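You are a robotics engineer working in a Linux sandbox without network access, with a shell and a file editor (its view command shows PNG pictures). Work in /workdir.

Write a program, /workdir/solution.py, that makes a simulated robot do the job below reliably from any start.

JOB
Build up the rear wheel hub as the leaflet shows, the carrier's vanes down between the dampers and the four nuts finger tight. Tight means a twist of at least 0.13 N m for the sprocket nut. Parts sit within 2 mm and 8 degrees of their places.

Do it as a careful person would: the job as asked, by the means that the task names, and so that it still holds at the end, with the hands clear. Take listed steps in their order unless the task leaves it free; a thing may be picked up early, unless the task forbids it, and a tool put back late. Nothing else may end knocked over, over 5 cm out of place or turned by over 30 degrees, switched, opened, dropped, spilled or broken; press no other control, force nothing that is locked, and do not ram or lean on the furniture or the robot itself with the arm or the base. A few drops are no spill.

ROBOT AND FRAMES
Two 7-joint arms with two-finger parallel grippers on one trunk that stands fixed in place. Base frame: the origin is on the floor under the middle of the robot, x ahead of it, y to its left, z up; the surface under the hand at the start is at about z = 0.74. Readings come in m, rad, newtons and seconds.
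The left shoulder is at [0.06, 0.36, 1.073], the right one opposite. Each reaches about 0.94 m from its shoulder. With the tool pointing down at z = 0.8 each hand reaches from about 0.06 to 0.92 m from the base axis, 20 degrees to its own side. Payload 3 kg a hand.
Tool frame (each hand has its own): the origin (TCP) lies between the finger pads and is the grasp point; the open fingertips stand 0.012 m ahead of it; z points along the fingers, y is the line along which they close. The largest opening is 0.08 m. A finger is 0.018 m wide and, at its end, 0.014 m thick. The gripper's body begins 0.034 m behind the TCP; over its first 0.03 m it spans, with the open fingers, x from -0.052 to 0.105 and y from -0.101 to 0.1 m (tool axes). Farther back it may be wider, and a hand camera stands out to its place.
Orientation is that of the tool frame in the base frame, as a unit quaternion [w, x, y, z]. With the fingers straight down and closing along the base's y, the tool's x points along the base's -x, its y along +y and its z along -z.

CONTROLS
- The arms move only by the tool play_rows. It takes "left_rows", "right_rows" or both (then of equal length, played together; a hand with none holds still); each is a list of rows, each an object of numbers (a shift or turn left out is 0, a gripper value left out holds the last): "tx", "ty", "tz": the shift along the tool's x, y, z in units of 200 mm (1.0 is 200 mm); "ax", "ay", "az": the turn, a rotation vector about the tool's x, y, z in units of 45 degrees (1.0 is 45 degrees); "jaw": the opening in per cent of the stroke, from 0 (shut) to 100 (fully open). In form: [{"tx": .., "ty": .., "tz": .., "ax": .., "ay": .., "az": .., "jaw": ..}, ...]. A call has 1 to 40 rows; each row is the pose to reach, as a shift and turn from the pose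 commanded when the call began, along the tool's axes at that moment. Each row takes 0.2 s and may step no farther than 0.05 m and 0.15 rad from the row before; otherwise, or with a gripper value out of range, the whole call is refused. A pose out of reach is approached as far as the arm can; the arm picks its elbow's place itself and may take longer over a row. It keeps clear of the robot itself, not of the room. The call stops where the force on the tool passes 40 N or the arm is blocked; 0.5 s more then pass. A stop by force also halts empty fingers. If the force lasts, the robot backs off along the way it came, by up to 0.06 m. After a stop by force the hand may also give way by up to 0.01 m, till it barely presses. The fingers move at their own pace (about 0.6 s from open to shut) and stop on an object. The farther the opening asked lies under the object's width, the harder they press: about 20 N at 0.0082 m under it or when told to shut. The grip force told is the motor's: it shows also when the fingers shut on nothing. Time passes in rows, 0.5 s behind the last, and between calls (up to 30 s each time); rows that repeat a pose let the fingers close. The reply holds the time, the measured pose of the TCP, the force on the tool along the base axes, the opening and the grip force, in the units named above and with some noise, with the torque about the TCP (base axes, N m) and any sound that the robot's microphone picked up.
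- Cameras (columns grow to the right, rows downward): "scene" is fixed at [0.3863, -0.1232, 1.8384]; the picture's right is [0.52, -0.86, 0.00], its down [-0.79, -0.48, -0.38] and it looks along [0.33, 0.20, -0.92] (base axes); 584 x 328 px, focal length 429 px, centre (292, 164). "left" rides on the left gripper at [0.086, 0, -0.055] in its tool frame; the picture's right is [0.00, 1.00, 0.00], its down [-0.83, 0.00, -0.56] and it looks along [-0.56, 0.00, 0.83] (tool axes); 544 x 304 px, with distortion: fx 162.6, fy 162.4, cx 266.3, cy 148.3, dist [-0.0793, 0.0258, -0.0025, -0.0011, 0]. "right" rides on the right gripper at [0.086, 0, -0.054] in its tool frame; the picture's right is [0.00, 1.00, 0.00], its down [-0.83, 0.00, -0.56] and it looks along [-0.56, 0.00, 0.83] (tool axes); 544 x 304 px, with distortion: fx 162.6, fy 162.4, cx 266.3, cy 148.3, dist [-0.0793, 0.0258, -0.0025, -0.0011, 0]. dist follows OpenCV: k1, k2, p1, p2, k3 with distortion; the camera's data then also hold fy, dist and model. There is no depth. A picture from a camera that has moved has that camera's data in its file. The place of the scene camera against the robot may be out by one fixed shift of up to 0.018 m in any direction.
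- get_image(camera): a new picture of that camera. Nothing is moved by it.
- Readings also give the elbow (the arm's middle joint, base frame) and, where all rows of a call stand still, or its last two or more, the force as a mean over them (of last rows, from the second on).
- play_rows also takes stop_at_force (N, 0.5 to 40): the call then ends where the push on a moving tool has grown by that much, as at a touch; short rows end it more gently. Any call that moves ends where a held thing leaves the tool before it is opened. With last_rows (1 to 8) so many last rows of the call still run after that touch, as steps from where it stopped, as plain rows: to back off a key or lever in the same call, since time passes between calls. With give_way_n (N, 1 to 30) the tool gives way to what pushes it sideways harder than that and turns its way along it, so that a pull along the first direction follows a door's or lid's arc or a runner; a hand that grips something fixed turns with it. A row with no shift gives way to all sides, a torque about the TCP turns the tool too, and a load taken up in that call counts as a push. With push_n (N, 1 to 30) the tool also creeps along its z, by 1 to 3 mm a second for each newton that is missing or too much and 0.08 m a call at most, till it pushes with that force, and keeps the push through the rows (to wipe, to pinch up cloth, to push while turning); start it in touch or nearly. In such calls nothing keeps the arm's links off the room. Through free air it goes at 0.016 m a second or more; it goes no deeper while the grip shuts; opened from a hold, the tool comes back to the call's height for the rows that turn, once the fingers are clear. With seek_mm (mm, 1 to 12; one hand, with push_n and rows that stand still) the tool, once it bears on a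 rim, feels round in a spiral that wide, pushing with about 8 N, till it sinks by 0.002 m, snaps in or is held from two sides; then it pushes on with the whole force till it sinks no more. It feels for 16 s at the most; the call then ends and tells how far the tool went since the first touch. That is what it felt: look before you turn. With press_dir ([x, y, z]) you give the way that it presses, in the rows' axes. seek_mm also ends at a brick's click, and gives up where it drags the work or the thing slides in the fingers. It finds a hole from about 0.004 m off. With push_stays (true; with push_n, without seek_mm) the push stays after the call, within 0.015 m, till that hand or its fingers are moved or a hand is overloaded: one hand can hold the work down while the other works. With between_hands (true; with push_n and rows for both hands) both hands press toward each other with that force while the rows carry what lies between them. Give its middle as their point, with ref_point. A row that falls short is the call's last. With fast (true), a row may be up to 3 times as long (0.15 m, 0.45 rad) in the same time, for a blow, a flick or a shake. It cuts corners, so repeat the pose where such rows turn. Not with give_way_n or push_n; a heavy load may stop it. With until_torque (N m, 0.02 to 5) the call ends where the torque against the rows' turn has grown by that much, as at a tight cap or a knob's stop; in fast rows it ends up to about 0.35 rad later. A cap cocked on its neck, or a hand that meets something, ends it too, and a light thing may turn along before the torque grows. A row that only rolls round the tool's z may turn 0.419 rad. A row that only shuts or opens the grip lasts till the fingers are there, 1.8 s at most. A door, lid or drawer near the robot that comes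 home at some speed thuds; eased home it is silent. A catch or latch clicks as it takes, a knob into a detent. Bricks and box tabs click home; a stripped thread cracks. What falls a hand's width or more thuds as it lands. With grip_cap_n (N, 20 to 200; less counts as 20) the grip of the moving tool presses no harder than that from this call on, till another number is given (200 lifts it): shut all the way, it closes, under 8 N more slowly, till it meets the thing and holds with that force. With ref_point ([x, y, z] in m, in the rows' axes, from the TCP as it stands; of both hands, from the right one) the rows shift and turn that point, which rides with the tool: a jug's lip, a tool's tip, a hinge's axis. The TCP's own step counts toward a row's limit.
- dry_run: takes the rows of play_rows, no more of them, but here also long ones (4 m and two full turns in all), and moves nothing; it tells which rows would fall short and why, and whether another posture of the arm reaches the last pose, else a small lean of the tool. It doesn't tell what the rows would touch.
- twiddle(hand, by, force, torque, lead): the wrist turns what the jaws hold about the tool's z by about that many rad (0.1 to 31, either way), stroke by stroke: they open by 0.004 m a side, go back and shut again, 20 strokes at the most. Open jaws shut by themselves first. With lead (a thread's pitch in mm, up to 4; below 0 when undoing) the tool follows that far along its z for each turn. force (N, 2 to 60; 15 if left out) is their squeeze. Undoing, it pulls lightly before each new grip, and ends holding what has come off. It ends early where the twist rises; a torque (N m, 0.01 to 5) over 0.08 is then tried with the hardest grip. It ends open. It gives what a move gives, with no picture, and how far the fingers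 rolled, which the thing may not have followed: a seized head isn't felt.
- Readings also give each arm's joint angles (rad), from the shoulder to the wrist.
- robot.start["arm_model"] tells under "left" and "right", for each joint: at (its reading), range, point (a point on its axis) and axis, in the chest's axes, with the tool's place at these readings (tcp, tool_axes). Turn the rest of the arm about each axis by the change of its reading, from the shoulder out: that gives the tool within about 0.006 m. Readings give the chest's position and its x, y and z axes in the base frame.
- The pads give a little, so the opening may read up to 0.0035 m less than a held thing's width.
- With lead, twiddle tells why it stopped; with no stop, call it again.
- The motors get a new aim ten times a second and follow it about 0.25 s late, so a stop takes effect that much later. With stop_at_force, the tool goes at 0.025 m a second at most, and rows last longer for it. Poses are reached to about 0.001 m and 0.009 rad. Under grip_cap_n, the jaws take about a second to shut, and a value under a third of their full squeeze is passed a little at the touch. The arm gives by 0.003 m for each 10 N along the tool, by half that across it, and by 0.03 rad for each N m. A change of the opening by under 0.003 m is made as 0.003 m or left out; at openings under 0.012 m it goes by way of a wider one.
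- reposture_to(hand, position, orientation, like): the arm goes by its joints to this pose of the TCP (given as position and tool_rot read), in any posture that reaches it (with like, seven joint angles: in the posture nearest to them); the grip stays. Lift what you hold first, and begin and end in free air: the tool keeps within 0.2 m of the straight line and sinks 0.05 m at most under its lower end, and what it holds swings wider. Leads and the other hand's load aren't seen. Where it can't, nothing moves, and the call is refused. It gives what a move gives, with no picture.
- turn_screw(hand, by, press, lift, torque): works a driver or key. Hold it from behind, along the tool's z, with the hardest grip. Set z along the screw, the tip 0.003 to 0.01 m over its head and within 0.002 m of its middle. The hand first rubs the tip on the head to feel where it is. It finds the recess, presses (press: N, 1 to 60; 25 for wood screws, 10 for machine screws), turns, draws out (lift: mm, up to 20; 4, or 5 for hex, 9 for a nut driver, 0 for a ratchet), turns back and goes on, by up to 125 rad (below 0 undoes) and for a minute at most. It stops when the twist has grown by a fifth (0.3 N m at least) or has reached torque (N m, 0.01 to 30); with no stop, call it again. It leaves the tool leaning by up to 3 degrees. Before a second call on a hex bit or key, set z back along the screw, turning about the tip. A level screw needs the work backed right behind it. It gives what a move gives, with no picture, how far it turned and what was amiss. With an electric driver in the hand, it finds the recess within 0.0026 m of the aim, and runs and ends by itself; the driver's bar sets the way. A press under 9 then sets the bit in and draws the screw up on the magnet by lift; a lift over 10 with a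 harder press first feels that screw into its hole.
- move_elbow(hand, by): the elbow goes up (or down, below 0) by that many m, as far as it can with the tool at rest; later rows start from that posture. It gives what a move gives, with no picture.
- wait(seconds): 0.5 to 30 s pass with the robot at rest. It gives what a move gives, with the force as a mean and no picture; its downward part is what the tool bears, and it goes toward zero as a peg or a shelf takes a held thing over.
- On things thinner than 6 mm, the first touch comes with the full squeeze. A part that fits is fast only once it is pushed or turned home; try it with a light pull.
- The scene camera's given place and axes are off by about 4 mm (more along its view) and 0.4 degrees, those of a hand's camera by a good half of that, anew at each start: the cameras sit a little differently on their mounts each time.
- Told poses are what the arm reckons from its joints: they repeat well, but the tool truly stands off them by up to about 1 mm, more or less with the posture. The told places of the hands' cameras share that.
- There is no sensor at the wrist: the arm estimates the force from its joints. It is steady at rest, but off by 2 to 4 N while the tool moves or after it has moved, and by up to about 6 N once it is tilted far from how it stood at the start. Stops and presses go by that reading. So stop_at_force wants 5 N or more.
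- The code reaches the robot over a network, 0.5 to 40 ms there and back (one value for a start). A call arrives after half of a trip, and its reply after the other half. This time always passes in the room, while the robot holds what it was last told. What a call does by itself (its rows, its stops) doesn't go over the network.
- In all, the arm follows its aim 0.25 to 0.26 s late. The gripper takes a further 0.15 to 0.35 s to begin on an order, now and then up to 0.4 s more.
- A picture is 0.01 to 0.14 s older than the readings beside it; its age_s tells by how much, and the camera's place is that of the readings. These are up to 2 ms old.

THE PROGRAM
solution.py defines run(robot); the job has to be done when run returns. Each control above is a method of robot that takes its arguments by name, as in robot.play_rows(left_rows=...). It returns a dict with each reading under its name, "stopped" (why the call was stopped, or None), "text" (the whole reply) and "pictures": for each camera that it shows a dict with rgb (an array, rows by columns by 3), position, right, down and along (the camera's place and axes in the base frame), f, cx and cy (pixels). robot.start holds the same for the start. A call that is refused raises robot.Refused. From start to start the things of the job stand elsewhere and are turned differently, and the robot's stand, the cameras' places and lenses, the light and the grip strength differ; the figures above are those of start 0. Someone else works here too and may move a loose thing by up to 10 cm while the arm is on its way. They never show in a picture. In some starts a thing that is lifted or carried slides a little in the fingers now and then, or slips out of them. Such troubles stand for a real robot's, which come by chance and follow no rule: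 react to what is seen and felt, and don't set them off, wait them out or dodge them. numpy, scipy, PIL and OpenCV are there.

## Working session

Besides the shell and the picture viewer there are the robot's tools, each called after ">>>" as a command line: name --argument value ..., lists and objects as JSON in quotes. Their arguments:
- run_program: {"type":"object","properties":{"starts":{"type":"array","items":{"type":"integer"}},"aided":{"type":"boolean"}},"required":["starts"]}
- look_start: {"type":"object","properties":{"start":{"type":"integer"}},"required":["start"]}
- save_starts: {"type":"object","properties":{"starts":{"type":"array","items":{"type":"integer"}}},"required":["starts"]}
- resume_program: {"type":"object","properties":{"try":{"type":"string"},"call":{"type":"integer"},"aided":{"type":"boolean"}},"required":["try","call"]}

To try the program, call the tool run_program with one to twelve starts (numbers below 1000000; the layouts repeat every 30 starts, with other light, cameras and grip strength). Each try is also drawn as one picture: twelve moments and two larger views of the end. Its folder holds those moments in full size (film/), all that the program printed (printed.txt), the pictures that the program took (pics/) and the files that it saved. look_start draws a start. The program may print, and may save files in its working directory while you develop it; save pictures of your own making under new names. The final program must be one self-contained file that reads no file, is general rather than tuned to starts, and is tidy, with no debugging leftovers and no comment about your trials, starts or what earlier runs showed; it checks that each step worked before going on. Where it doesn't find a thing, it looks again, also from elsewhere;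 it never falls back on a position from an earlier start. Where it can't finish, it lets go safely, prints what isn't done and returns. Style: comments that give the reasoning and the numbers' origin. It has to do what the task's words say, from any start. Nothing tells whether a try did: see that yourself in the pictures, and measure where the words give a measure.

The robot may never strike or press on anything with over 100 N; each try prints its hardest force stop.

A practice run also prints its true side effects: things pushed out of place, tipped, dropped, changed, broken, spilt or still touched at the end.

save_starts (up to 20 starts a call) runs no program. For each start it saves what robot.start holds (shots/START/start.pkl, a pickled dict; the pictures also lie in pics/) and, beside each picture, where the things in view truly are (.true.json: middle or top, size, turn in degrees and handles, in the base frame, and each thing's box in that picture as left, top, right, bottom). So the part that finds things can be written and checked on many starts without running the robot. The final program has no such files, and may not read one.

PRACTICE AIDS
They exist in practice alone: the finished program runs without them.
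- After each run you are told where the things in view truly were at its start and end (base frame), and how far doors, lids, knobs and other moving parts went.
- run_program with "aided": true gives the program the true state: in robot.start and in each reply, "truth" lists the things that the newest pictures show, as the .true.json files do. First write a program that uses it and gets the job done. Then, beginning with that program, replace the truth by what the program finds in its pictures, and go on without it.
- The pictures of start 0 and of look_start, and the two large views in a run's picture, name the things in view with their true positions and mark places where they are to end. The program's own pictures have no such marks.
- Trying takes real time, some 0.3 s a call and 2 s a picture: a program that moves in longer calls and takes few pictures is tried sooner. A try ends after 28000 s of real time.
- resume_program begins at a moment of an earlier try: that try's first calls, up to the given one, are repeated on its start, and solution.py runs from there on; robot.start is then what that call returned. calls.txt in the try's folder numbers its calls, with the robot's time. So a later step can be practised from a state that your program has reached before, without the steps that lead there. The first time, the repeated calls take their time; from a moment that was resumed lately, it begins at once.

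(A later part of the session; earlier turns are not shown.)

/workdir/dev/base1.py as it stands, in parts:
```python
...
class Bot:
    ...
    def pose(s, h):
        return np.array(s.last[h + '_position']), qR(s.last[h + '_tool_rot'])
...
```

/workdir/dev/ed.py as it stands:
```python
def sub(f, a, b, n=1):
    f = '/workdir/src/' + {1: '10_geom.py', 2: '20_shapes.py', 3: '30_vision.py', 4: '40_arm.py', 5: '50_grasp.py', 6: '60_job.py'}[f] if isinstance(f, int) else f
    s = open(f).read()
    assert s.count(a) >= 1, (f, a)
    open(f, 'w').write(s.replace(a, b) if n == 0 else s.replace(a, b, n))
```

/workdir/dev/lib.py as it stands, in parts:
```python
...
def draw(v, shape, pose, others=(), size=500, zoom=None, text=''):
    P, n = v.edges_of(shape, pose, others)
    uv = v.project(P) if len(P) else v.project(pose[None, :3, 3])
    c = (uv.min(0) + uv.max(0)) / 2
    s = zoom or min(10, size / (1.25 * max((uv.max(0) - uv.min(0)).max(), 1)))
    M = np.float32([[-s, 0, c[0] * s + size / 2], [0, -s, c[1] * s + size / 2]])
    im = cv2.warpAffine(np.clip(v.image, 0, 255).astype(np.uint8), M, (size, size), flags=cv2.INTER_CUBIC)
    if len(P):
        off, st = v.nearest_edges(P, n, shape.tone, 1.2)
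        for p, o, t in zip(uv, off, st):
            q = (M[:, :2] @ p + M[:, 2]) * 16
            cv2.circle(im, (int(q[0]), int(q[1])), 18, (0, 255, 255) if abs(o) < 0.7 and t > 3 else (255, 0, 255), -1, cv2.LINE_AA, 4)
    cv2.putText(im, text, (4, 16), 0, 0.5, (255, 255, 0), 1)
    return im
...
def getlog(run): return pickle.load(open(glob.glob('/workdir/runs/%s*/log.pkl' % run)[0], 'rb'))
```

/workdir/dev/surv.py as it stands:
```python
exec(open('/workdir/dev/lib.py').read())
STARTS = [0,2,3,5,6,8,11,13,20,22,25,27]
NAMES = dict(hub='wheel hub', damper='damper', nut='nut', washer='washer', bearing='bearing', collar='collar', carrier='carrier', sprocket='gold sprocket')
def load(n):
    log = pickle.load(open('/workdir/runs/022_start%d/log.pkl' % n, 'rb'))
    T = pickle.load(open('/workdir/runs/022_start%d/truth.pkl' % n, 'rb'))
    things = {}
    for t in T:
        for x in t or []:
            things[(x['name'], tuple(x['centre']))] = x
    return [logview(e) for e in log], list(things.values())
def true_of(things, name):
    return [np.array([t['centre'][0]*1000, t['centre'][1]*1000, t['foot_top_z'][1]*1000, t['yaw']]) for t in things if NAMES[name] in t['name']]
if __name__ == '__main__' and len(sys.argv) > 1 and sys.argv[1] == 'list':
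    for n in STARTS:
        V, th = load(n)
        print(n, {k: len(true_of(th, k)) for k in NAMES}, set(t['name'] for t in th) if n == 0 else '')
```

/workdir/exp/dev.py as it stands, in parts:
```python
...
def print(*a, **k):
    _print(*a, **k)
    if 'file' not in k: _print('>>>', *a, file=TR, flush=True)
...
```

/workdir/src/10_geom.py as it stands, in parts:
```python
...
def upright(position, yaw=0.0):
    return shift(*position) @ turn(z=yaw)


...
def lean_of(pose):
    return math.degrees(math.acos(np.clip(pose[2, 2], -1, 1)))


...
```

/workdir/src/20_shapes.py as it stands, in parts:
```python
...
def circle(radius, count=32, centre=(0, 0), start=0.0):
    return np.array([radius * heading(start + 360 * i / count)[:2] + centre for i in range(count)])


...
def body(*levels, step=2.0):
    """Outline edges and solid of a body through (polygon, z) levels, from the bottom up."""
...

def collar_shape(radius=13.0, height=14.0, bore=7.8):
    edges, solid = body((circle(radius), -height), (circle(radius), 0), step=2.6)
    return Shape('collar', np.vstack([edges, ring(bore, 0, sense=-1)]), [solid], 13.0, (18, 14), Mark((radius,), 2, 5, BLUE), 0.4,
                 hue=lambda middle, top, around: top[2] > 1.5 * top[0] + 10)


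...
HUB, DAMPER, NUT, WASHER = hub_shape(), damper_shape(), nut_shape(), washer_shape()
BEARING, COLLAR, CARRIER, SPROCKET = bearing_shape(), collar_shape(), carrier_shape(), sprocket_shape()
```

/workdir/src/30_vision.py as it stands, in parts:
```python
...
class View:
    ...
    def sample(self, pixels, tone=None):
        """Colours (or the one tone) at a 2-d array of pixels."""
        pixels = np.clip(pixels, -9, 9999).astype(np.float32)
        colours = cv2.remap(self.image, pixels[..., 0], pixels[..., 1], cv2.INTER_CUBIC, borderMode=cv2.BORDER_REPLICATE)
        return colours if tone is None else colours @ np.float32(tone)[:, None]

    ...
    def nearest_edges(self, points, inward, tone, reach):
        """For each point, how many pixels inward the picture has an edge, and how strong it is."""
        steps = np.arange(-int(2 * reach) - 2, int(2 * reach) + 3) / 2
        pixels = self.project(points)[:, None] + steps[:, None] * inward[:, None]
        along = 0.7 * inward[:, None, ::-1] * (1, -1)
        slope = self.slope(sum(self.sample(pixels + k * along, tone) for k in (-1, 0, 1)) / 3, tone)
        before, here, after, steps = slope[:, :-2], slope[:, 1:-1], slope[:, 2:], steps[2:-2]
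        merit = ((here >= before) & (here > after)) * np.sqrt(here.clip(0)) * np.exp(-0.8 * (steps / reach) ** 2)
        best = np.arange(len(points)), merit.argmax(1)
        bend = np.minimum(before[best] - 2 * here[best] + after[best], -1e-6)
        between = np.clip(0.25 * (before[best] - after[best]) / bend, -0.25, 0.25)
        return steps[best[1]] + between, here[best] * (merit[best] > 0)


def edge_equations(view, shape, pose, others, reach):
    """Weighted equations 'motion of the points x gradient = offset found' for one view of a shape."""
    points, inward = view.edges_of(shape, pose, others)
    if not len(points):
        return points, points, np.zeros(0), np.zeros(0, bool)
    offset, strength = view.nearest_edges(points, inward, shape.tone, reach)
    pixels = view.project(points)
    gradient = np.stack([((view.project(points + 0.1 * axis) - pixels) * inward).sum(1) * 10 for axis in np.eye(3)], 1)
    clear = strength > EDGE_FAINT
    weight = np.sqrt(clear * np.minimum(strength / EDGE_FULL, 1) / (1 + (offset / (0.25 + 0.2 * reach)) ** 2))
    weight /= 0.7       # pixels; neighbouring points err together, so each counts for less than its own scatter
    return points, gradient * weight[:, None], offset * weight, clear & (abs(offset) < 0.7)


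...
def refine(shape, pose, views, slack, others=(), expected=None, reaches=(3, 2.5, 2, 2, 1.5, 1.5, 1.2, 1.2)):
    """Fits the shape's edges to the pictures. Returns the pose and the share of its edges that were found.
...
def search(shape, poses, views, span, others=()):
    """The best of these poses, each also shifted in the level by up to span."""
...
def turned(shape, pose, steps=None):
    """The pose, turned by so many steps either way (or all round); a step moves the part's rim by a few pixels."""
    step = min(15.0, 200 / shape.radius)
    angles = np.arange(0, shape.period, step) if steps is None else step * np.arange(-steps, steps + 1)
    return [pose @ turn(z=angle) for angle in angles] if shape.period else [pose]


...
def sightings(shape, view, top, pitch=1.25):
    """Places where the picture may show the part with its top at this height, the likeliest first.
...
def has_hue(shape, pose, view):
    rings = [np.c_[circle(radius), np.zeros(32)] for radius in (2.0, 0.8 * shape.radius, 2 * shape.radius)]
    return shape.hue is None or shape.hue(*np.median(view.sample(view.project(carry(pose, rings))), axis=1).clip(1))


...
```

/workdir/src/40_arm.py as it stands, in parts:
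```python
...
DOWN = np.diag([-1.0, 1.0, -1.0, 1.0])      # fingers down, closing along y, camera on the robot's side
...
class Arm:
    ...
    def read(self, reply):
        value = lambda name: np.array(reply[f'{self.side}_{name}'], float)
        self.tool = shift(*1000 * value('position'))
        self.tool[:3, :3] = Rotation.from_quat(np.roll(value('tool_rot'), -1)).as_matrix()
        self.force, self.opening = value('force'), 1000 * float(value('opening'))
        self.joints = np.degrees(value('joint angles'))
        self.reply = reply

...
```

View /workdir/tmp/a.png

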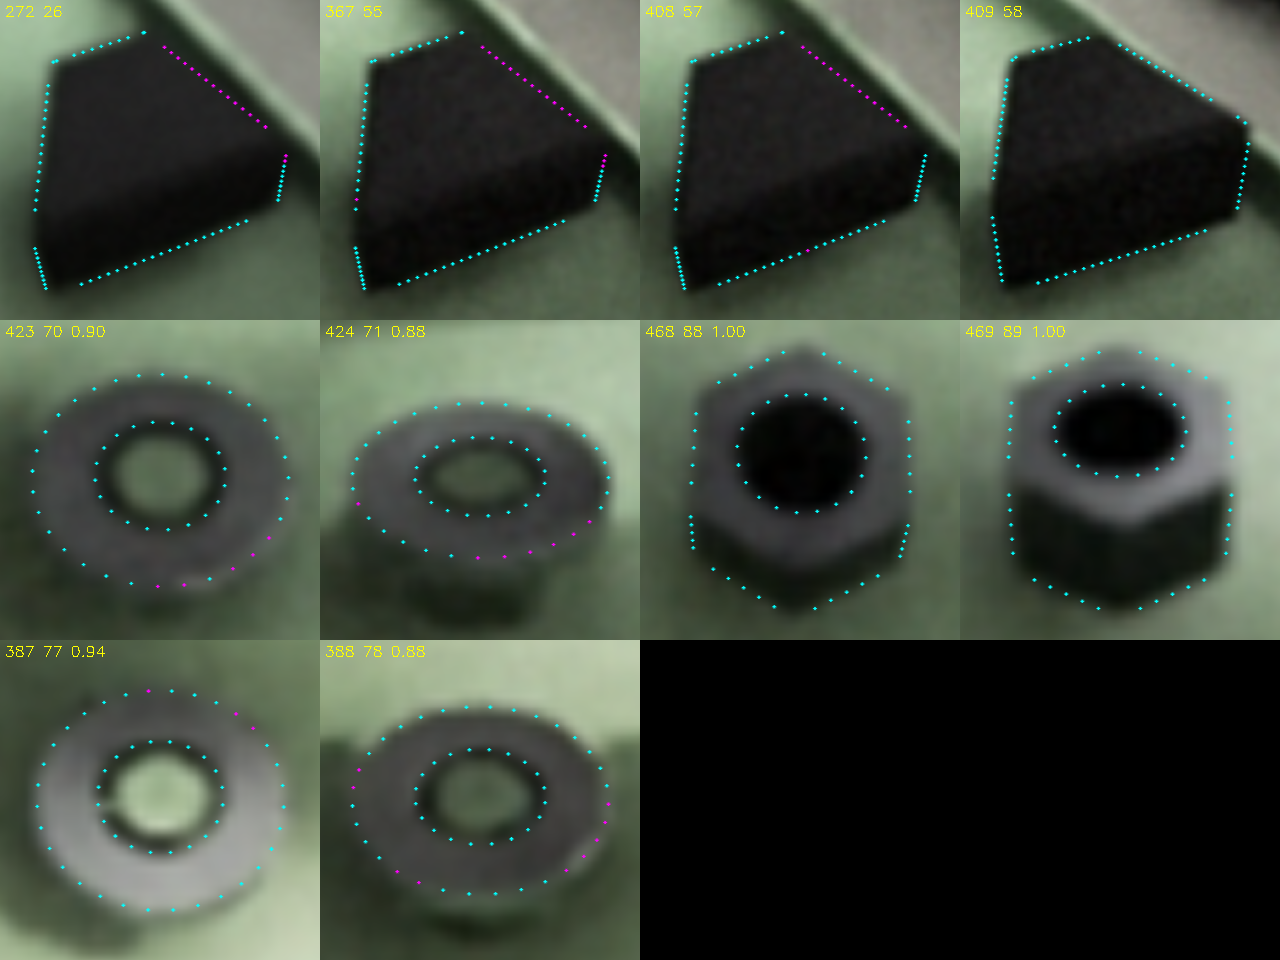

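```bash
cd /workdir/dev; python - <<'E'
from ed import sub
sub(3, '''        """For each point, how many pixels inward the picture has an edge, and how strong it is."""''',
 '''        """For each point, how many pixels inward the picture has an edge, how strong it is, and whether it runs the right way."""''')
sub(3, '''        slope = self.slope(sum(self.sample(pixels + k * along, tone) for k in (-1, 0, 1)) / 3, tone)
''', '''        profiles = np.stack([self.sample(pixels + k * along, tone) for k in (-1, 0, 1)])
        slope = self.slope(profiles.mean(0), tone)
''')
sub(3, '''        return steps[best[1]] + between, here[best] * (merit[best] > 0)
''', '''        lengthwise = np.sqrt((((profiles[2] - profiles[0])[:, 2:-2][best] / 1.4) ** 2).mean(-1))
        return steps[best[1]] + between, here[best] * (merit[best] > 0), lengthwise < 0.45 * here[best]
''')
sub(3, "offset, strength = view.nearest_edges", "offset, strength, straight = view.nearest_edges")
sub(3, "clear & (abs(offset) < 0.7)", "clear & straight & (abs(offset) < 0.7)")
sub(2, '''def collar_shape(radius=13.0, height=14.0, bore=7.8):
    edges, solid = body((circle(radius), -height), (circle(radius), 0), step=2.6)
''', '''def collar_shape(radius=12.7, height=14.0, bore=7.6, bevel=0.8):
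    wall, end = circle(radius), circle(radius - bevel)
    edges, solid = body((end, -height), (wall, bevel - height), (wall, -bevel), (end, 0), step=2.6)
''')
sub('lib.py', "off, st = v.nearest_edges(P, n, shape.tone, 1.2)", "off, st, ok = v.nearest_edges(P, n, shape.tone, 1.2); st = st * ok")
E
cat > fp.py <<'E'
import sys; sys.argv = sys.argv[:3]
exec(open('/workdir/dev/surv.py').read())
SH = {s.name: s for s in (DAMPER, NUT, WASHER, COLLAR, BEARING, CARRIER, SPROCKET, HUB)}
half = int(sys.argv[1]); out = []
for n in STARTS[half::2]:
    V, th = load(n)
    for vi, v in enumerate(V):
        for name, shape in SH.items():
            tr = true_of(th, name); top = 740 + shape.tops[0]
            for rank, p in enumerate(sightings(shape, v, top)[:(12 if name in ('nut', 'washer', 'damper') else 4)]):
                span = 3 + min(shape.radius, 24) / 4
                T, q = refine(shape, search(shape, turned(shape, upright(p)), [v], span), [v], (5, 5, 2, .3, .3, 10))
                d = min([np.linalg.norm(t[:2] - T[:2, 3]) for t in tr] + [99])
                near = min([(np.linalg.norm(np.array(t['centre'][:2]) * 1000 - T[:2, 3]), t['name']) for t in th])
                out.append(dict(n=n, v=vi, name=name, q=q, d=d, hue=bool(has_hue(shape, T, v)), rank=rank, T=T, near=near, dist=np.linalg.norm(v.pose[:3, 3] - T[:3, 3])))
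pickle.dump(out, open('../tmp/fp%d.pkl' % half, 'wb'))
E
export OMP_NUM_THREADS=1; time (python fp.py 0 & python fp.py 1; wait)
cat > fps.py <<'E'
import pickle, numpy as np
R = sum((pickle.load(open('../tmp/fp%d.pkl' % h, 'rb')) for h in (0, 1)), [])
for name in dict.fromkeys(r['name'] for r in R):
    X = [r for r in R if r['name'] == name]
    best = {}
    for r in X:
        if r['d'] < 9 and r['hue']:
            k = (r['n'], tuple(np.round(np.array(r['near'][1:2]))) if 0 else tuple(np.round(r['T'][:2, 3] / 30)))
            best[k] = max(best.get(k, 0), r['q'])
    t = [r['q'] for r in X if r['d'] < 9 and r['hue']]
    print(name, 'true n', len(t), np.round(np.percentile(t, [0, 5, 10, 25, 50]), 2), 'true w/o hue', sum(r['d'] < 9 and not r['hue'] and r['q'] > .5 for r in X))
    f = sorted([r for r in X if r['d'] >= 9 and r['hue']], key=lambda r: -r['q'])
    print('   false', len(f), [(round(float(r['q']), 2), r['near'][1].split()[-1] if r['near'][0] < 25 else '-') for r in f[:16]])
E
python fps.py
```

```text
damper true n 276 [0.4  0.85 0.94 0.99 1.  ] true w/o hue 0
   false 348 [(0.83, '-'), (0.74, '-'), (0.73, '-'), (0.7, '-'), (0.7, '-'), (0.67, '-'), (0.67, '-'), (0.6, '-'), (0.59, '-'), (0.58, 'damper'), (0.58, 'damper'), (0.57, '-'), (0.57, '-'), (0.57, '-'), (0.57, 'carrier'), (0.56, '-')]
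real	7m0.750s
user	13m29.375s
sys	0m18.416s
Traceback (most recent call last):
  File "/workdir/dev/fps.py", line 11, in <module>
    print(name, 'true n', len(t), np.round(np.percentile(t, [0, 5, 10, 25, 50]), 2), 'true w/o hue', sum(r['d'] < 9 and not r['hue'] and r['q'] > .5 for r in X))
                                           ~~~~~~~~~~~~~^^^^^^^^^^^^^^^^^^^^^^^
IndexError: index -1 is out of bounds for axis 0 with size 0
```

```bash
cd /workdir/dev; cat > fps.py <<'E'
import sys; sys.argv = sys.argv[:1]
exec(open('/workdir/dev/surv.py').read())
R = sum((pickle.load(open('../tmp/fp%d.pkl' % h, 'rb')) for h in (0, 1)), [])
TH = {n: load(n)[1] for n in STARTS}
for r in R:
    if r['name'] == 'nut':
        D = np.array(true_of(TH[r['n']], 'damper')); x, y = r['T'][:2, 3]
        if 735 < x < 805 and D[:, 1].min() - 25 < y < D[:, 1].max() + 25 and r['near'][0] > 28: r['d'] = 0
for name in dict.fromkeys(r['name'] for r in R):
    X = [r for r in R if r['name'] == name]
    t = [r['q'] for r in X if r['d'] < 9 and r['hue']] or [0]
    tn = [r['q'] for r in X if r['d'] < 9 and r['hue'] and r['dist'] < 260] or [0]
    print(name, 'true n', len(t), np.round(np.percentile(t, [0, 5, 10, 25, 50]), 2), 'near', len(tn), np.round(np.percentile(tn, [0, 5, 10, 25, 50]), 2), 'true w/o hue', sum(r['d'] < 9 and not r['hue'] and r['q'] > .5 for r in X))
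    f = sorted([r for r in X if r['d'] >= 9 and r['hue']], key=lambda r: -r['q'])
    print('   false', len(f), ' '.join('%.2f:%s' % (r['q'], r['near'][1].split()[-1][:4] if r['near'][0] < 25 else '%d,%d' % tuple(r['T'][:2, 3])) for r in f[:16]))
E
python fps.py
```

```text
damper true n 276 [0.4  0.85 0.94 0.99 1.  ] near 205 [0.4  0.94 0.97 0.99 1.  ] true w/o hue 0
   false 348 0.83:964,194 0.74:851,369 0.73:946,321 0.70:862,85 0.70:764,-518 0.67:766,-370 0.67:957,460 0.60:871,28 0.59:873,106 0.58:damp 0.58:damp 0.57:744,-639 0.57:831,-203 0.57:835,-244 0.57:carr 0.56:742,-686
nut true n 218 [0.53 0.67 0.7  0.78 0.83] near 92 [0.63 0.7  0.73 0.8  0.88] true w/o hue 0
   false 369 0.88:806,188 0.82:806,184 0.78:805,186 0.75:806,186 0.63:bear 0.60:bear 0.59:carr 0.53:825,-204 0.50:696,-131 0.50:bear 0.48:carr 0.47:826,-310 0.45:825,-209 0.45:826,-158 0.45:918,-258 0.43:carr
washer true n 202 [0.19 0.37 0.41 0.52 0.58] near 59 [0.19 0.34 0.38 0.47 0.62] true w/o hue 0
   false 127 0.67:wash 0.67:wash 0.63:wash 0.60:wash 0.58:wash 0.54:wash 0.54:wash 0.54:wash 0.54:wash 0.52:762,-28 0.50:wash 0.48:600,-322 0.42:930,-177 0.42:811,-210 0.42:596,-321 0.42:854,-450
collar true n 5 [0.84 0.84 0.84 0.84 0.88] near 1 [0.97 0.97 0.97 0.97 0.97] true w/o hue 0
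   false 63 0.96:820,-109 0.95:818,-307 0.95:819,-159 0.95:821,-206 0.94:818,-207 0.94:820,-311 0.92:815,-313 0.91:820,-262 0.91:817,-312 0.91:816,-311 0.90:820,-311 0.90:821,-307 0.90:822,-159 0.89:821,-210 0.89:820,-262 0.89:820,-261
bearing true n 17 [0.9  0.97 0.99 1.   1.  ] near 14 [0.9  0.96 0.99 1.   1.  ] true w/o hue 0
   false 82 0.25:bear 0.25:764,-445 0.22:damp 0.21:749,-334 0.16:602,-354 0.16:bear 0.16:787,452 0.15:738,-340 0.15:789,-419 0.15:736,-535 0.15:764,-522 0.14:607,-544 0.14:758,-548 0.14:816,452 0.12:797,656 0.12:893,532
carrier true n 44 [0.55 0.59 0.66 0.71 0.74] near 34 [0.57 0.63 0.66 0.7  0.74] true w/o hue 0
   false 292 0.45:spro 0.43:spro 0.42:spro 0.41:spro 0.41:spro 0.40:spro 0.40:spro 0.39:spro 0.39:spro 0.38:spro 0.38:spro 0.38:spro 0.38:spro 0.38:spro 0.37:spro 0.37:spro
hub true n 72 [0.45 0.53 0.58 0.63 0.68] near 24 [0.53 0.58 0.61 0.67 0.7 ] true w/o hue 0
   false 264 0.72:hub 0.37:hub 0.28:811,56 0.28:773,121 0.27:813,-76 0.27:800,-74 0.26:817,-120 0.26:823,14 0.25:831,70 0.25:803,-85 0.25:823,-22 0.24:823,-62 0.23:810,-149 0.23:810,7 0.23:808,5 0.23:820,17
sprocket true n 36 [0.63 0.72 0.85 0.91 0.93] near 13 [0.63 0.69 0.76 0.9  0.92] true w/o hue 0
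   false 133 0.21:825,-399 0.20:816,-385 0.20:823,-233 0.20:818,-336 0.18:745,-500 0.18:749,-502 0.17:873,-353 0.17:746,-451 0.16:845,-249 0.16:819,-435 0.16:773,-320 0.16:821,-428 0.16:757,-435 0.16:814,-502 0.16:751,-502 0.15:752,-441
```

```bash
cd /workdir/dev; cat > t8.py <<'E'
from lib import *
for run in ('025_start0', '025_start5', '025_start6', '025_start20'):
    L = getlog(run); F = pickle.load(open('/workdir/runs/%s/fits.pkl' % run, 'rb'))
    for f in F:
        if 'see_load' in f['who']:
            e = L[f['views'][0]]; t = [t for t in e['truth'] if np.linalg.norm(np.array(t['centre']) * 1000 - e['tool'][:3, 3]) < 30]
            if f['shape'] in ('washer', 'nut') or abs(f['pose'][:3, 3]).max() > 1.2 or f['q'] < 0.7 or (t and t[0]['tilt'] > 1):
                print(run[4:], f['views'], f['shape'], np.round(f['pose'][:3, 3], 1), 'q%.2f' % f['q'], 'op', round(e['opening'], 1), 'lean %.0f' % lean_of(e['tool'] @ DOWN), [(x['tilt'], np.round(np.array(x['centre']) * 1000 - e['tool'][:3, 3]).tolist()) for x in t])
E
python t8.py; grep -h 'feel ->' ../runs/025_start[05]/trace.txt | awk '{printf "%s ", $3}'
```

```text
start0 [28] damper [ 0.4  0.3 -0.1] q0.68 op 34.3 lean 0 [(1, [-5.0, 6.0, -19.0])]
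start0 [29] damper [0.2 0.5 0.1] q0.62 op 34.3 lean 0 [(1, [-5.0, 5.0, -19.0])]
start0 [49] damper [0.6 0.5 0.1] q0.57 op 34.0 lean 0 [(0, [5.0, -5.0, -18.0])]
start0 [52] damper [0.4 0.4 0.1] q0.69 op 34.3 lean 0 [(0, [8.0, -0.0, -18.0])]
start0 [53] damper [-0.1  0.8  0.3] q0.41 op 34.3 lean 0 [(0, [8.0, -0.0, -18.0])]
start0 [57] carrier [-0.3  0.   0.3] q0.70 op 38.6 lean 0 [(0, [-0.0, 1.0, -16.0])]
start0 [65] washer [0.1 0.  0. ] q0.89 op 20.3 lean 0 [(1, [0.0, 0.0, -9.0])]
start0 [66] washer [-0.1 -0.   0.1] q0.89 op 20.3 lean 0 [(1, [1.0, 1.0, -8.0])]
start0 [69] washer [-0.1  0.1  0. ] q0.93 op 21.1 lean 0 [(0, [1.0, 1.0, -9.0])]
start0 [70] washer [-0.1 -0.1  0.1] q0.93 op 21.1 lean 0 [(0, [1.0, 0.0, -9.0])]
start0 [73] washer [ 0.9 -0.   0.1] q0.82 op 21.1 lean 0 [(1, [1.0, 0.0, -7.0])]
start0 [74] washer [-0.2  0.   0.1] q0.95 op 21.1 lean 0 [(0, [1.0, 0.0, -8.0])]
start0 [77] washer [ 0.1  0.1 -0.1] q0.85 op 21.1 lean 0 [(0, [2.0, -0.0, -8.0])]
start0 [78] washer [-0.2 -0.2  0. ] q0.90 op 21.1 lean 0 [(0, [1.0, 1.0, -8.0])]
start0 [81] nut [1.  0.2 0.1] q0.95 op 16.5 lean 0 []
start0 [82] nut [-0.3 -0.   0.1] q0.97 op 16.5 lean 0 []
start0 [85] nut [ 0.2  0.2 -0.1] q1.00 op 16.5 lean 0 []
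start0 [86] nut [-0.2  0.   0. ] q0.84 op 16.5 lean 0 []
start0 [93] nut [-0.1  0.2  0.2] q0.97 op 16.5 lean 0 []
start0 [94] nut [-0.1  0.1  0.1] q0.97 op 16.5 lean 0 []
start0 [97] nut [-0.2  0.2 -0.2] q1.00 op 16.7 lean 0 []
start0 [98] nut [ 0.1 -0.  -0. ] q0.89 op 16.7 lean 0 []
start5 [25] damper [-0.4 -0.3  0.2] q0.62 op 33.7 lean 1 [(0, [-7.0, -0.0, -18.0])]
start5 [30] damper [1.4 0.4 0.1] q0.83 op 33.7 lean 0 [(0, [-6.0, 5.0, -18.0])]
start5 [35] damper [-1.2  0.1  0.3] q0.58 op 33.7 lean 0 [(0, [-5.0, -6.0, -19.0])]
start5 [39] damper [ 0.8  0.9 -0.1] q0.42 op 33.7 lean 0 [(1, [-1.0, 7.0, -19.0])]
start5 [44] damper [-0.2  0.3 -0.1] q0.66 op 33.7 lean 0 [(0, [1.0, -8.0, -18.0])]
start5 [54] damper [-0.4  0.8 -0.1] q0.57 op 33.7 lean 0 [(0, [5.0, -6.0, -18.0])]
start5 [64] carrier [-0.1  0.2  0.2] q0.69 op 38.6 lean 0 [(0, [-1.0, -0.0, -16.0])]
start5 [72] washer [ 1.6  0.1 -0. ] q0.97 op 20.5 lean 10 [(1, [-1.0, -0.0, -8.0])]
start5 [73] washer [ 0.  0. -0.] q0.97 op 20.5 lean 10 [(0, [-1.0, -0.0, -9.0])]
start5 [76] washer [ 0.6  0.1 -0.1] q0.87 op 20.5 lean 10 [(1, [-0.0, -1.0, -9.0])]
start5 [77] washer [ 0.2 -0.  -0.1] q0.87 op 20.5 lean 10 [(1, [-0.0, 0.0, -9.0])]
start5 [80] washer [ 0.8  0.  -0. ] q0.84 op 20.5 lean 15 [(1, [-0.0, -1.0, -9.0])]
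start5 [81] washer [ 0.2  0.1 -0.1] q0.74 op 20.5 lean 15 [(1, [0.0, -1.0, -8.0])]
start5 [84] washer [ 0.9 -0.2  0. ] q0.72 op 20.5 lean 20 [(0, [-0.0, -1.0, -8.0])]
start5 [85] washer [-0.1  0.   0. ] q0.79 op 20.5 lean 20 [(1, [-0.0, 0.0, -8.0])]
start5 [90] nut [0.9 0.2 0. ] q1.00 op 16.5 lean 0 []
start5 [91] nut [-0.1 -0.1  0.1] q0.89 op 16.5 lean 0 []
start5 [96] nut [ 0.4  0.2 -0.1] q0.97 op 16.5 lean 0 []
start5 [97] nut [-0.1  0.1 -0.1] q0.95 op 16.5 lean 0 []
start5 [100] nut [0.2 0.3 0.1] q0.95 op 16.5 lean 0 []
start5 [101] nut [-0.1 -0.   0.1] q0.92 op 16.5 lean 0 []
start5 [104] nut [ 0.6  0.2 -0. ] q1.00 op 16.5 lean 0 []
start5 [105] nut [-0.1  0.   0.1] q0.89 op 16.5 lean 0 []
start5 [108] collar [ 2.1  0.1 -0.2] q0.93 op 25.1 lean 0 []
start5 [113] collar [ 1.7  0.1 -0.4] q0.82 op 25.1 lean 0 []
start5 [119] collar [ 1.8  0.1 -0.5] q0.73 op 25.1 lean 0 []
start5 [122] collar [ 1.  -0.  -0.1] q0.61 op 24.8 lean 0 []
start5 [125] collar [ 1.9  0.1 -0.4] q0.71 op 23.4 lean 0 []
start6 [37] damper [ 0.  -0.  -0.1] q0.68 op 32.9 lean 0 [(1, [-7.0, 0.0, -20.0])]
start6 [45] damper [-0.1 -0.1  0.1] q0.70 op 32.9 lean 0 [(1, [-4.0, -6.0, -20.0])]
start6 [49] damper [-0.2 -0.1  0.1] q0.58 op 33.5 lean 0 [(0, [-1.0, 8.0, -20.0])]
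start6 [53] damper [ 0.1  0.  -0. ] q0.67 op 32.9 lean 0 [(1, [1.0, -7.0, -20.0])]
start6 [65] damper [-0.2 -0.1 -0. ] q0.69 op 33.2 lean 15 [(0, [7.0, 2.0, -21.0])]
start6 [69] carrier [-0.1  0.2  0.1] q0.64 op 38.7 lean 0 [(0, [-0.0, -1.0, -16.0])]
start6 [79] washer [-0.  -0.1 -0.1] q0.90 op 20.5 lean 1 [(1, [-0.0, 1.0, -9.0])]
start6 [80] washer [-0.2  0.1  0.1] q0.88 op 20.5 lean 0 [(1, [-0.0, 1.0, -9.0])]
start6 [81] washer [-2.7 -0.8 -0. ] q0.53 op 20.5 lean 0 [(14, [-0.0, 0.0, -10.0])]
start6 [84] washer [ 0.2 -0.   0. ] q0.95 op 20.8 lean 0 [(1, [0.0, 0.0, -9.0])]
start6 [85] washer [-0.1 -0.1  0.1] q0.93 op 20.8 lean 0 [(1, [-0.0, 0.0, -10.0])]
start20 [25] damper [-0.7 -0.3  0.3] q0.66 op 33.8 lean 1 [(0, [-8.0, -0.0, -19.0])]
start20 [29] damper [0.1 0.5 0.1] q0.63 op 33.8 lean 1 [(0, [-6.0, 6.0, -19.0])]
start20 [33] damper [ 0.  -0.1 -0. ] q0.68 op 33.8 lean 1 [(1, [-6.0, -6.0, -20.0])]
start20 [37] damper [-0.9  0.4  0.3] q0.57 op 33.8 lean 0 [(0, [-0.0, 7.0, -19.0])]
start20 [40] damper [ 0.4  0.3 -0.1] q0.69 op 33.8 lean 0 [(0, [-1.0, -8.0, -19.0])]
start20 [41] damper [-0.1  0.2 -0.1] q0.68 op 33.8 lean 0 [(0, [-0.0, -8.0, -19.0])]
start20 [45] damper [-0.4 -0.2  0. ] q0.43 op 33.8 lean 0 [(0, [1.0, 8.0, -19.0])]
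start20 [49] damper [-0.4  0.2  0.1] q0.61 op 33.8 lean 0 [(0, [8.0, -0.0, -19.0])]
-0.77 -4.97 -0.90 -0.60 -0.70 -0.80 -0.70 -0.70 -0.60 -0.80 0.30 0.10 0.40 0.50 0.70 0.60 0.90 1.00 1.10 0.80 1.30 0.46 -1.32 -0.50 -0.60 -0.50 -0.60 -0.60 -0.70 -0.70 -0.50 0.20 0.10 0.80 0.60 0.90 0.70 0.90 0.60 0.60 0.50 1.10 
```

```bash
cd /workdir; n=$(grep -n '== fit nut' runs/025_start0/trace.txt | sed -n 3p | cut -d: -f1); tail -n +$n runs/025_start0/trace.txt | head -100 | grep -v look | cut -c1-135 | awk 'NR<32 || NR>62'
```

```text
== fit nut [-54.   0.  36.] call 578 real 877 loose hub0 bea0 dam0 car0 spr0 was1 nut4 col1
  l c579 t894.2 n2 [642.8 117.4 901.1] y-149.9 err [-0.3  0.9 -0.6] F [ 0.  -1.3  0.1] op 12.4/0   
  l c580 t899.1 n22 [600.  480.7 949.7] y-0.0 err [ 0.   0.7 -0.3] F [ 0.6 -1.6  0.8] op 79.9/0   
  r c581 t902.7 n15 [ 709.2 -128.   802.6] y11.6 err [ 0.2 -0.3 -1. ] F [-3.   1.3  2.2] op 79.9/0   
   fit#362 nut examine [87] [ 680.53 -141.95  755.42] yaw -4.28 lean [-0.  0.] q 0.25
  r c583 t904.1 n3 [ 709.3 -127.7  903.3] y11.6 err [0.1 0.3 0.9] F [-0.9 -0.8 -0.5] op 79.9/0   
  r c584 t905.6 n5 [ 649.6 -135.3  902.9] y-0.3 err [-0.2  0.3  0.9] F [-1.8  0.7  0.9] op 79.9/0   
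   fit#363 collar find [88] [ 905.63 -251.07  757.01] yaw -2.41 lean [ 0.01 -0.  ] q 0.43
   fit#364 collar find [88] [775.52 140.15 758.12] yaw -0.27 lean [ 0.   -0.01] q 0.40
   fit#365 collar find [88] [785.21 180.31 758.75] yaw -0.38 lean [-0.02  0.02] q 0.42
>>> Trying again to fit a nut: the nut is not where it was
  r c586 t907.5 n1 [ 649.6 -135.3  902.9] y-0.2 err [-0.1  0.1  0.4] F [-1.8  0.7  1. ] op 79.9/0   
  r c587 t908.4 n2 [ 649.6 -135.3  902.9] y-0.2 err [-0.1  0.1  0.4] F [-1.8  0.7  0.9] op 79.9/0   
== fit nut [-54.   0.  36.] call 587 real 886 loose hub0 bea0 dam0 car0 spr0 was1 nut3 col1
  r c588 t911.0 n10 [ 774.1 -268.4  804.4] y-1.5 err [ 0.8 -0.4  0.3] F [-1.   0.5  1. ] op 79.9/0   
   fit#379 nut examine [89] [ 737.72 -262.54  755.45] yaw -1.08 lean [ 0.01 -0.  ] q 0.42
  r c590 t912.4 n3 [ 773.6 -268.2  902.3] y-1.5 err [-0.2  0.1 -0.1] F [-0.3 -2.6  0.4] op 79.9/0   
  r c591 t913.9 n5 [ 712.8 -266.7  901.8] y-0.1 err [-0.5  0.2 -0.2] F [1.7 0.4 1. ] op 79.9/0   
   fit#380 collar find [90] [ 906.34 -254.13  756.92] yaw 1.07 lean [0.02 0.01] q 0.57
>>> Trying again to fit a nut: the nut is not where it was
  r c593 t915.6 n1 [ 712.9 -266.7  901.9] y-0.1 err [-0.1  0.1  0. ] F [1.7 0.3 0.9] op 79.9/0   
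  r c594 t916.5 n2 [ 713.1 -266.7  903. ] y-0.2 err [0.1 0.1 0.6] F [1.2 0.8 0.3] op 79.9/0   
== fit nut [-54.   0.  36.] call 594 real 892 loose hub0 bea0 dam0 car0 spr0 was1 nut2 col1
  r c595 t919.1 n10 [ 600.3 -480.3  950.4] y0.1 err [ 0.3 -0.3  0.4] F [ 0.2 -2.   0.8] op 79.9/0   
  l c596 t922.2 n13 [782.2 408.2 801.1] y60.0 err [-0.5 -0.6 -1.1] F [ 0.3 -0.2  0.8] op 79.9/0   
   fit#390 nut examine [91] [762.68 374.35 754.72] yaw -0.81 lean [-0.01 -0.01] q 0.95
  l c598 t923.8 n4 [762.  374.9 783.1] y59.1 err [-0.7  0.6 -0.1] F [-0.3  0.1 -0.7] op 33.2/0   
   fit#391 nut examine [91, 92] [762.72 374.49 754.34] yaw -0.31 lean [-0.02 -0.  ] q 0.97
  l c600 t925.7 n4 [762.3 374.9 758.3] y59.6 err [-0.4  0.4  0.5] F [-1.2 -1.5  1.2] op 33.2/0 {'stop_at_force': 7}  
   lower -> 0.46
  l c601 t926.8 n1 [762.3 374.9 758.2] y59.6 err [-0.3  0.3  0.2] F [-1.2 -1.6  1.1] op 16.5/20   
  l c630 t965.7 n1 [588.9  63.1 852.9] y179.7 err [-0.4 -0.1 -0.2] F [-0.4 -0.9  0.4] op 24.6/0   
  l c631 t967.9 n8 [589.2  63.2 853.1] y-0.0 err [-0.1  0.  -0. ] F [-1.3 -1.2 -0.5] op 24.6/0   
  l c632 t968.6 n1 [589.3  63.1 853.3] y-0.3 err [ 0.  -0.1  0.2] F [-1.8 -1.3  0.3] op 24.6/0   
  l c633 t969.7 n1 [589.5  62.4 853.2] y-0.5 err [ 0.2 -0.8  0.1] F [-1.6 -3.6  0.2] op 16.5/20   
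  l c634 t971.8 n8 [589.2  62.4 852.8] y179.5 err [-0.1 -0.8  0.4] F [-0.7 -3.3  0.1] op 16.5/20   
  l c635 t972.9 n1 [589.3  62.8 852.3] y179.5 err [ 0.  -0.4 -0.1] F [-2.4  0.  -0.7] op 24.6/0   
  l c636 t975.1 n8 [589.1  62.9 851.9] y0.1 err [-0.2 -0.3 -0.5] F [-1.  -0.9 -0.1] op 24.6/0   
  l c637 t975.8 n1 [589.1  63.  851.9] y-0.5 err [-0.2 -0.2 -0.5] F [-0.9 -0.6  0.1] op 24.6/0   
  l c638 t976.9 n1 [589.   62.5 852.8] y-0.3 err [-0.3 -0.7  0.4] F [-1.  -2.6  0.4] op 16.5/20   
  l c639 t979.0 n8 [589.7  62.5 852.3] y179.3 err [ 0.4 -0.7  0.7] F [ 0.  -2.6  1.9] op 16.5/20   
  l c640 t980.2 n1 [589.2  63.2 851.5] y179.5 err [-0.1  0.  -0.1] F [-1.4 -0.7  0.7] op 24.6/0   
  l c641 t982.3 n8 [588.7  63.1 851.8] y-0.1 err [-0.6 -0.1  0.2] F [-0.8 -1.4  0.7] op 24.6/0   
  l c642 t983.0 n1 [589.7  63.7 851.8] y-0.5 err [0.4 0.5 0.2] F [-0.6 -0.8  0.3] op 24.6/0   
  l c643 t984.1 n1 [589.6  62.6 851.8] y-0.6 err [ 0.3 -0.6  0.2] F [ 0.  -3.9  0.6] op 16.5/20   
  l c644 t986.3 n8 [589.1  62.5 851.4] y179.3 err [-0.2 -0.7  0.5] F [-4.8 -1.8  1.1] op 16.5/20   
  l c645 t987.4 n1 [590.   63.1 851.3] y179.3 err [ 0.7 -0.1  0.4] F [-1.9  0.9  0.4] op 24.6/0   
  l c646 t989.5 n8 [589.4  63.5 850.3] y-0.1 err [ 0.1  0.3 -0.6] F [-3.7 -0.6  2.2] op 24.6/0   
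  l c647 t990.4 n1 [589.5  62.8 850.9] y-0.5 err [ 0.2 -0.4  0. ] F [-2.5 -1.2  2.6] op 24.6/0   
  l c648 t991.5 n1 [589.5  62.5 851. ] y-0.5 err [ 0.2 -0.7  0.1] F [-2.3 -1.9  2.8] op 16.5/20   
  l c649 t993.7 n8 [589.5  62.5 850.6] y179.3 err [ 0.2 -0.7  0.5] F [-0.3 -3.   0.7] op 16.5/20   
  l c650 t994.6 n1 [589.8  63.  850.4] y179.3 err [ 0.5 -0.2  0.3] F [-2.1  0.1  0.5] op 24.6/0   
  l c651 t996.7 n8 [590.3  63.7 850.2] y-0.1 err [1.  0.5 0.1] F [-1.6 -1.1  1. ] op 24.6/0   
  l c652 t997.5 n1 [589.5  62.8 850.2] y-0.5 err [ 0.2 -0.4  0.1] F [-2.  -1.   1.3] op 24.6/0   
  l c653 t998.4 n1 [589.5  62.3 850.3] y-0.5 err [ 0.2 -0.9  0.2] F [-1.6 -2.9  1.2] op 16.5/20   
  l c654 t1000.5 n8 [589.2  62.2 849.9] y179.5 err [-0.1 -1.   0.5] F [-1.7 -1.3 -0.4] op 16.5/20   
  l c655 t1001.6 n1 [589.2  62.3 849.9] y179.7 err [-0.1 -0.9  0.5] F [-1.4 -0.5 -0.1] op 24.6/0   
  l c656 t1003.8 n8 [589.6  63.4 849.6] y-0.2 err [0.3 0.2 0.2] F [-1.3 -0.5 -0.7] op 24.6/0   
  l c657 t1004.5 n1 [589.2  62.8 849.1] y-0.6 err [-0.1 -0.4 -0.3] F [-1.7 -0.5 -0.9] op 24.6/0   
  l c658 t1005.6 n1 [589.2  62.4 849.1] y-0.7 err [-0.1 -0.8 -0.3] F [-1.8 -2.2 -1. ] op 16.5/20   
  l c659 t1007.7 n8 [589.2  62.3 848.6] y179.1 err [-0.1 -0.9 -0. ] F [ 0.9 -2.   0.7] op 16.5/19   
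```

```bash
cd /workdir; n=$(grep -n 'look 79 ' runs/025_start6/trace.txt | cut -d: -f1); tail -n +$((n-14)) runs/025_start6/trace.txt | head -50 | grep -v ' look' | cut -c1-150;  n=$(grep -n '== fit nut' runs/025_start0/trace.txt | sed -n 5p | cut -d: -f1); tail -n +$n runs/025_start0/trace.txt | head -105 | grep -v look | cut -c1-115 | tail -27
```

```text
== fit washer [54.  0. 25.] call 359 real 531 loose hub0 bea0 dam0 car0 spr0 was6 nut5 col1
  r c360 t613.5 n7 [ 600.3 -480.5  950.5] y-0.0 err [ 0.3 -0.5  0.5] F [-0.7  2.2 -1.9] op 79.7/0   ['stops so far: 3, the hardest at 40 N']
  l c361 t616.7 n13 [846.4 269.1 822.9] y0.2 err [ 0.4 -0.1 -0.1] F [ 0.7 -0.3  0.3] op 80.0/0   ['stops so far: 3, the hardest at 40 N']
   fit#387 washer examine [77] [827.23 269.79 755.82] yaw 0.00 lean [-0.02  0.01] q 0.94
  l c363 t618.4 n3 [827.1 269.8 788. ] y-0.2 err [-0.1  0.   0.2] F [ 1.4 -0.4 -0.8] op 38.4/0   ['stops so far: 3, the hardest at 40 N']
   fit#388 washer examine [77, 78] [827.06 269.79 756.25] yaw -0.00 lean [-0.03  0.01] q 0.88
  l c365 t620.2 n4 [827.  270.  763.1] y-0.2 err [-0.1  0.2 -0.1] F [ 0.2 -1.3 -0.5] op 38.4/0 {'stop_at_force': 7}  ['stops so far: 3, the hardest at
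   lower -> -0.15
  l c366 t621.4 n1 [827.  269.6 763.2] y-0.0 err [-0.  -0.3  0. ] F [ 0.3 -0.5  0.5] op 20.5/42   ['stops so far: 3, the hardest at 40 N']
  l c367 t622.5 n3 [827.6 269.6 788. ] y-0.0 err [ 0.6 -0.3 -0.2] F [ 0.1  0.5 -1.7] op 20.5/42   ['stops so far: 3, the hardest at 40 N']
  l c368 t623.8 n4 [827.2 270.5 927.4] y-0.0 err [ 0.2  0.6 -0.3] F [ 0.6 -1.  -1.1] op 20.5/42   ['stops so far: 3, the hardest at 40 N']
  l c369 t626.8 n12 [694.2 -42.9 928.1] y-25.3 err [0.4 0.2 0.4] F [-0.4 -0.2 -0.8] op 20.5/42   ['stops so far: 3, the hardest at 40 N']
   fit#389 washer see_load [79] [-0.01 -0.09 -0.1 ] yaw -0.03 lean [-0.38  0.41] q 0.90
   fit#390 sprocket see_hub [79] [641.22 -48.31 830.05] yaw -175.58 lean [-0.03  0.02] q 0.95
  l c371 t628.1 n3 [695.2 -43.6 863.1] y-25.7 err [ 0.   0.5 -0.4] F [ 0.3  0.2 -0.5] op 20.5/42   ['stops so far: 3, the hardest at 40 N']
   fit#391 washer see_load [80] [-0.18  0.13  0.09] yaw -0.03 lean [0.02 0.06] q 0.88
   fit#392 sprocket see_hub [80] [641.57 -48.05 830.11] yaw -175.52 lean [-0.06  0.15] q 0.82
  l c373 t629.2 n2 [695.1 -44.3 858.1] y-25.7 err [-0.5 -0.3 -0.3] F [ 0.4 -0.7  0.7] op 20.5/42   ['stops so far: 3, the hardest at 40 N']
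  l c374 t630.0 n1 [696.2 -43.  858.4] y-25.2 err [ 0.2  0.8 -0.1] F [-0.7 -1.5 -0.3] op 20.5/42   ['stops so far: 3, the hardest at 40 N']
  l c375 t630.7 n1 [695.1 -44.4 859.7] y-25.7 err [-0.3  0.4  1.2] F [ 0.1 -0.2  0. ] op 20.5/42   ['stops so far: 3, the hardest at 40 N']
  l c376 t631.4 n1 [696.  -43.8 857.9] y-25.8 err [0.1 0.6 0.8] F [-0.3 -0.2 -0.4] op 20.5/42   ['stops so far: 3, the hardest at 40 N']
  l c377 t632.8 n6 [696.1 -43.9 856.3] y-25.7 err [0.5 0.1 8.9] F [ 0.8  0.  -0.1] op 20.5/42 {'stop_at_force': 7} stopped in row 4 (left hand): the f
  l c378 t634.2 n6 [695.8 -44.5 855. ] y-25.4 err [ 0.2 -0.5  7.6] F [-0.7 -0.4 -0.3] op 20.5/42 {'stop_at_force': 7} stopped in row 4 (left hand): th
   lower -> 7.64
  l c379 t635.1 n2 [696.2 -44.1 863.8] y-25.4 err [0.4 0.4 0.4] F [ 0.   0.  -2.2] op 20.5/42   ['stops so far: 3, the hardest at 40 N']
  l c380 t636.0 n2 [696.1 -44.2 863.7] y-25.4 err [ 0.5 -0.2  0.3] F [ 0.  -0.1 -2.1] op 20.5/42   ['stops so far: 3, the hardest at 40 N']
   fit#393 washer see_load [81] [-2.68 -0.84 -0.01] yaw -0.03 lean [0.04 0.1 ] q 0.53
   fit#394 sprocket see_hub [81] [641.49 -47.88 830.12] yaw -175.67 lean [-0.03  0.21] q 0.85
  l c382 t637.2 n2 [695.4 -43.5 858.3] y-25.4 err [-0.2  0.5 -0.1] F [ 1.2 -0.8 -1. ] op 20.5/42   ['stops so far: 3, the hardest at 40 N']
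  l c383 t637.9 n1 [695.4 -44.4 858.5] y-25.9 err [-0.3 -0.1  0.1] F [ 0.6  0.2 -0.2] op 20.5/42   ['stops so far: 3, the hardest at 40 N']
  l c384 t638.7 n1 [695.6 -44.3 858.3] y-25.9 err [-0.2 -0.4  0. ] F [-0.7 -0.2 -1.4] op 20.5/42   ['stops so far: 3, the hardest at 40 N']
  l c385 t640.6 n7 [694.8 -44.7 847.1] y-25.9 err [-0.8 -0.7 -0.3] F [-1.7 -0.8 -0.5] op 20.5/42 {'stop_at_force': 7}  ['stops so far: 3, the hardest 
   lower -> -0.26
  l c386 t641.5 n2 [694.9 -44.6 846. ] y-25.9 err [-0.7 -0.6 -0.2] F [-2.2 -0.7 -1. ] op 20.5/42 {'stop_at_force': 7}  ['stops so far: 3, the hardest 
   lower -> -0.16
  l c387 t642.4 n1 [695.9 -44.3 845.9] y-25.7 err [ 0.5 -0.2 -0.2] F [-0.1 -0.9 -1.4] op 31.6/0   ['stops so far: 3, the hardest at 40 N']
  l c388 t643.4 n2 [695.6 -43.4 856.9] y-25.7 err [0.1 0.5 0.2] F [ 0.7 -0.7 -1. ] op 31.6/0   ['stops so far: 3, the hardest at 40 N']
  l c389 t645.1 n4 [695.5 -43.4 856.8] y-25.7 err [0.  0.5 0.1] F [ 0.6 -0.7 -0.9] op 13.6/0   ['stops so far: 3, the hardest at 40 N']
  l c390 t647.0 n10 [696.1 -43.7 845.6] y-25.7 err [ 0.6  0.2 12.9] F [-0.2 -0.6  0.6] op 13.6/0 {'stop_at_force': 7} stopped in row 7 (left hand): th
  l c391 t648.2 n6 [695.9 -44.1 845.6] y-25.7 err [ 0.4 -0.2 12.9] F [-0.9 -0.7 -0.4] op 13.6/0 {'stop_at_force': 7} stopped in row 3 (left hand): the
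   lower -> 12.90
   feel -> 0.90
== fit washer [ 0. 54. 25.] call 391 real 571 loose hub0 bea0 dam0 car0 spr0 was5 nut5 col1
  l c392 t650.2 n2 [694.8 -43.2 902.5] y-25.7 err [-1.1  0.9 -0.2] F [ 1.  -0.4 -1.7] op 13.6/0   ['stops so far: 3, the hardest at 40 N']
  l c393 t653.7 n15 [841.8 330.2 821.3] y-0.3 err [-0.2  0.5 -1.5] F [-0.1 -0.2 -1.1] op 80.0/0   ['stops so far: 3, the hardest at 40 N']
  l c664 t1015.1 n7 [589.4  62.1 847.8] y-150.7 err [ 0.1 -1.1 -0.2] F [ 0.6 -3.6  1.2] op 16.5/20   
  l c665 t1016.0 n2 [589.4  62.1 847.7] y179.5 err [ 0.1 -1.1 -0.2] F [-1.9 -1.6 -0.6] op 16.5/20   
  l c666 t1017.1 n1 [588.8  63.3 847.9] y179.5 err [-0.5  0.1  0. ] F [-1.5 -1.  -0.2] op 24.6/0   
  l c667 t1019.2 n8 [588.3  62.5 848.2] y0.0 err [-1.  -0.7  0.3] F [-1.2 -0.5  0.5] op 24.6/0   
  l c668 t1020.0 n1 [589.6  63.1 848.3] y-0.5 err [ 0.3 -0.1  0.4] F [-1.  -0.5  0. ] op 24.6/0   
  l c669 t1021.1 n1 [589.3  62.4 847.8] y-0.6 err [ 0.  -0.8 -0.1] F [-0.7 -2.6  0.3] op 16.5/20   
  l c670 t1023.0 n7 [589.   62.2 847.4] y-150.7 err [-0.3 -1.   0.2] F [-3.9 -0.2  0.5] op 16.5/20   
  l c671 t1024.0 n2 [589.   62.4 847.3] y179.4 err [-0.3 -0.8  0.2] F [-1.6 -1.8  0.5] op 16.5/20   
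  l c672 t1025.4 n1 [589.   62.3 847.3] y179.4 err [-0.3 -0.9  0.2] F [-1.  -0.8  0.5] op 24.6/0   
  l c673 t1027.5 n8 [588.9  62.8 847.5] y0.1 err [-0.4 -0.4  0.4] F [-1.7  0.  -0.1] op 24.6/0   
  l c674 t1028.2 n1 [589.   62.9 847.5] y-0.5 err [-0.3 -0.3  0.4] F [-1.5  0.1 -0.7] op 24.6/0   
  l c675 t1029.4 n1 [589.   62.5 847.6] y-0.5 err [-0.3 -0.7  0.5] F [-1.6 -0.8 -0.2] op 16.5/20   
  l c676 t1031.3 n7 [589.7  62.4 846.8] y-150.6 err [ 0.4 -0.8  0.3] F [ 0.4 -1.7  0.6] op 18.4/20   
  l c677 t1032.4 n2 [589.4  62.3 846.7] y179.1 err [ 0.1 -0.9  0.3] F [-1.8 -1.7 -0.6] op 18.4/20   
  l c678 t1033.5 n1 [589.6  62.7 846.7] y179.4 err [ 0.3 -0.5  0.3] F [-0.7  0.1 -0.9] op 25.1/0   
  l c679 t1035.6 n8 [590.2  63.  846.2] y-0.2 err [ 0.9 -0.2 -0.2] F [-1.8 -0.2 -1.4] op 25.1/0   
  l c680 t1036.3 n1 [590.   62.8 846.1] y-0.8 err [ 0.7 -0.4 -0.3] F [-1.7 -0.2 -1.5] op 25.1/0   
  l c681 t1037.3 n1 [588.9  62.3 845.9] y-0.8 err [-0.4 -0.9 -0.5] F [-1.8 -1.2 -1.6] op 18.1/20   
  l c682 t1039.2 n7 [589.4  62.4 846.4] y-150.9 err [ 0.1 -0.8  0.7] F [ 1.1 -3.5  1.9] op 18.4/20   
  l c683 t1040.1 n2 [588.8  62.4 846.2] y179.1 err [-0.5 -0.8  0.6] F [-0.8 -3.8  1.9] op 18.4/20   
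  l c684 t1041.2 n1 [588.7  63.  845.4] y179.5 err [-0.6 -0.2 -0.2] F [ 0.  -1.4  0.8] op 25.4/0   
  l c685 t1042.4 n3 [588.6  63.5 866.6] y179.5 err [-0.3  0.1  0. ] F [-0.7 -0.5 -0.3] op 25.4/0   
  l c686 t1044.1 n4 [588.6  63.5 866.6] y179.5 err [-0.3  0.1  0. ] F [-0.8 -0.7 -0.2] op 12.4/0   
  l c687 t1045.9 n10 [588.8  63.  855.7] y179.5 err [-0.1 -0.4 13.1] F [ 0.2 -0.4  1. ] op 12.4/0 {'stop_at_force':
  l c688 t1047.0 n6 [588.7  63.1 855.7] y179.5 err [-0.2 -0.3 13.1] F [-0.1 -0.6  1.2] op 12.4/0 {'stop_at_force': 
   lower -> 13.10
   feel -> 1.10
```

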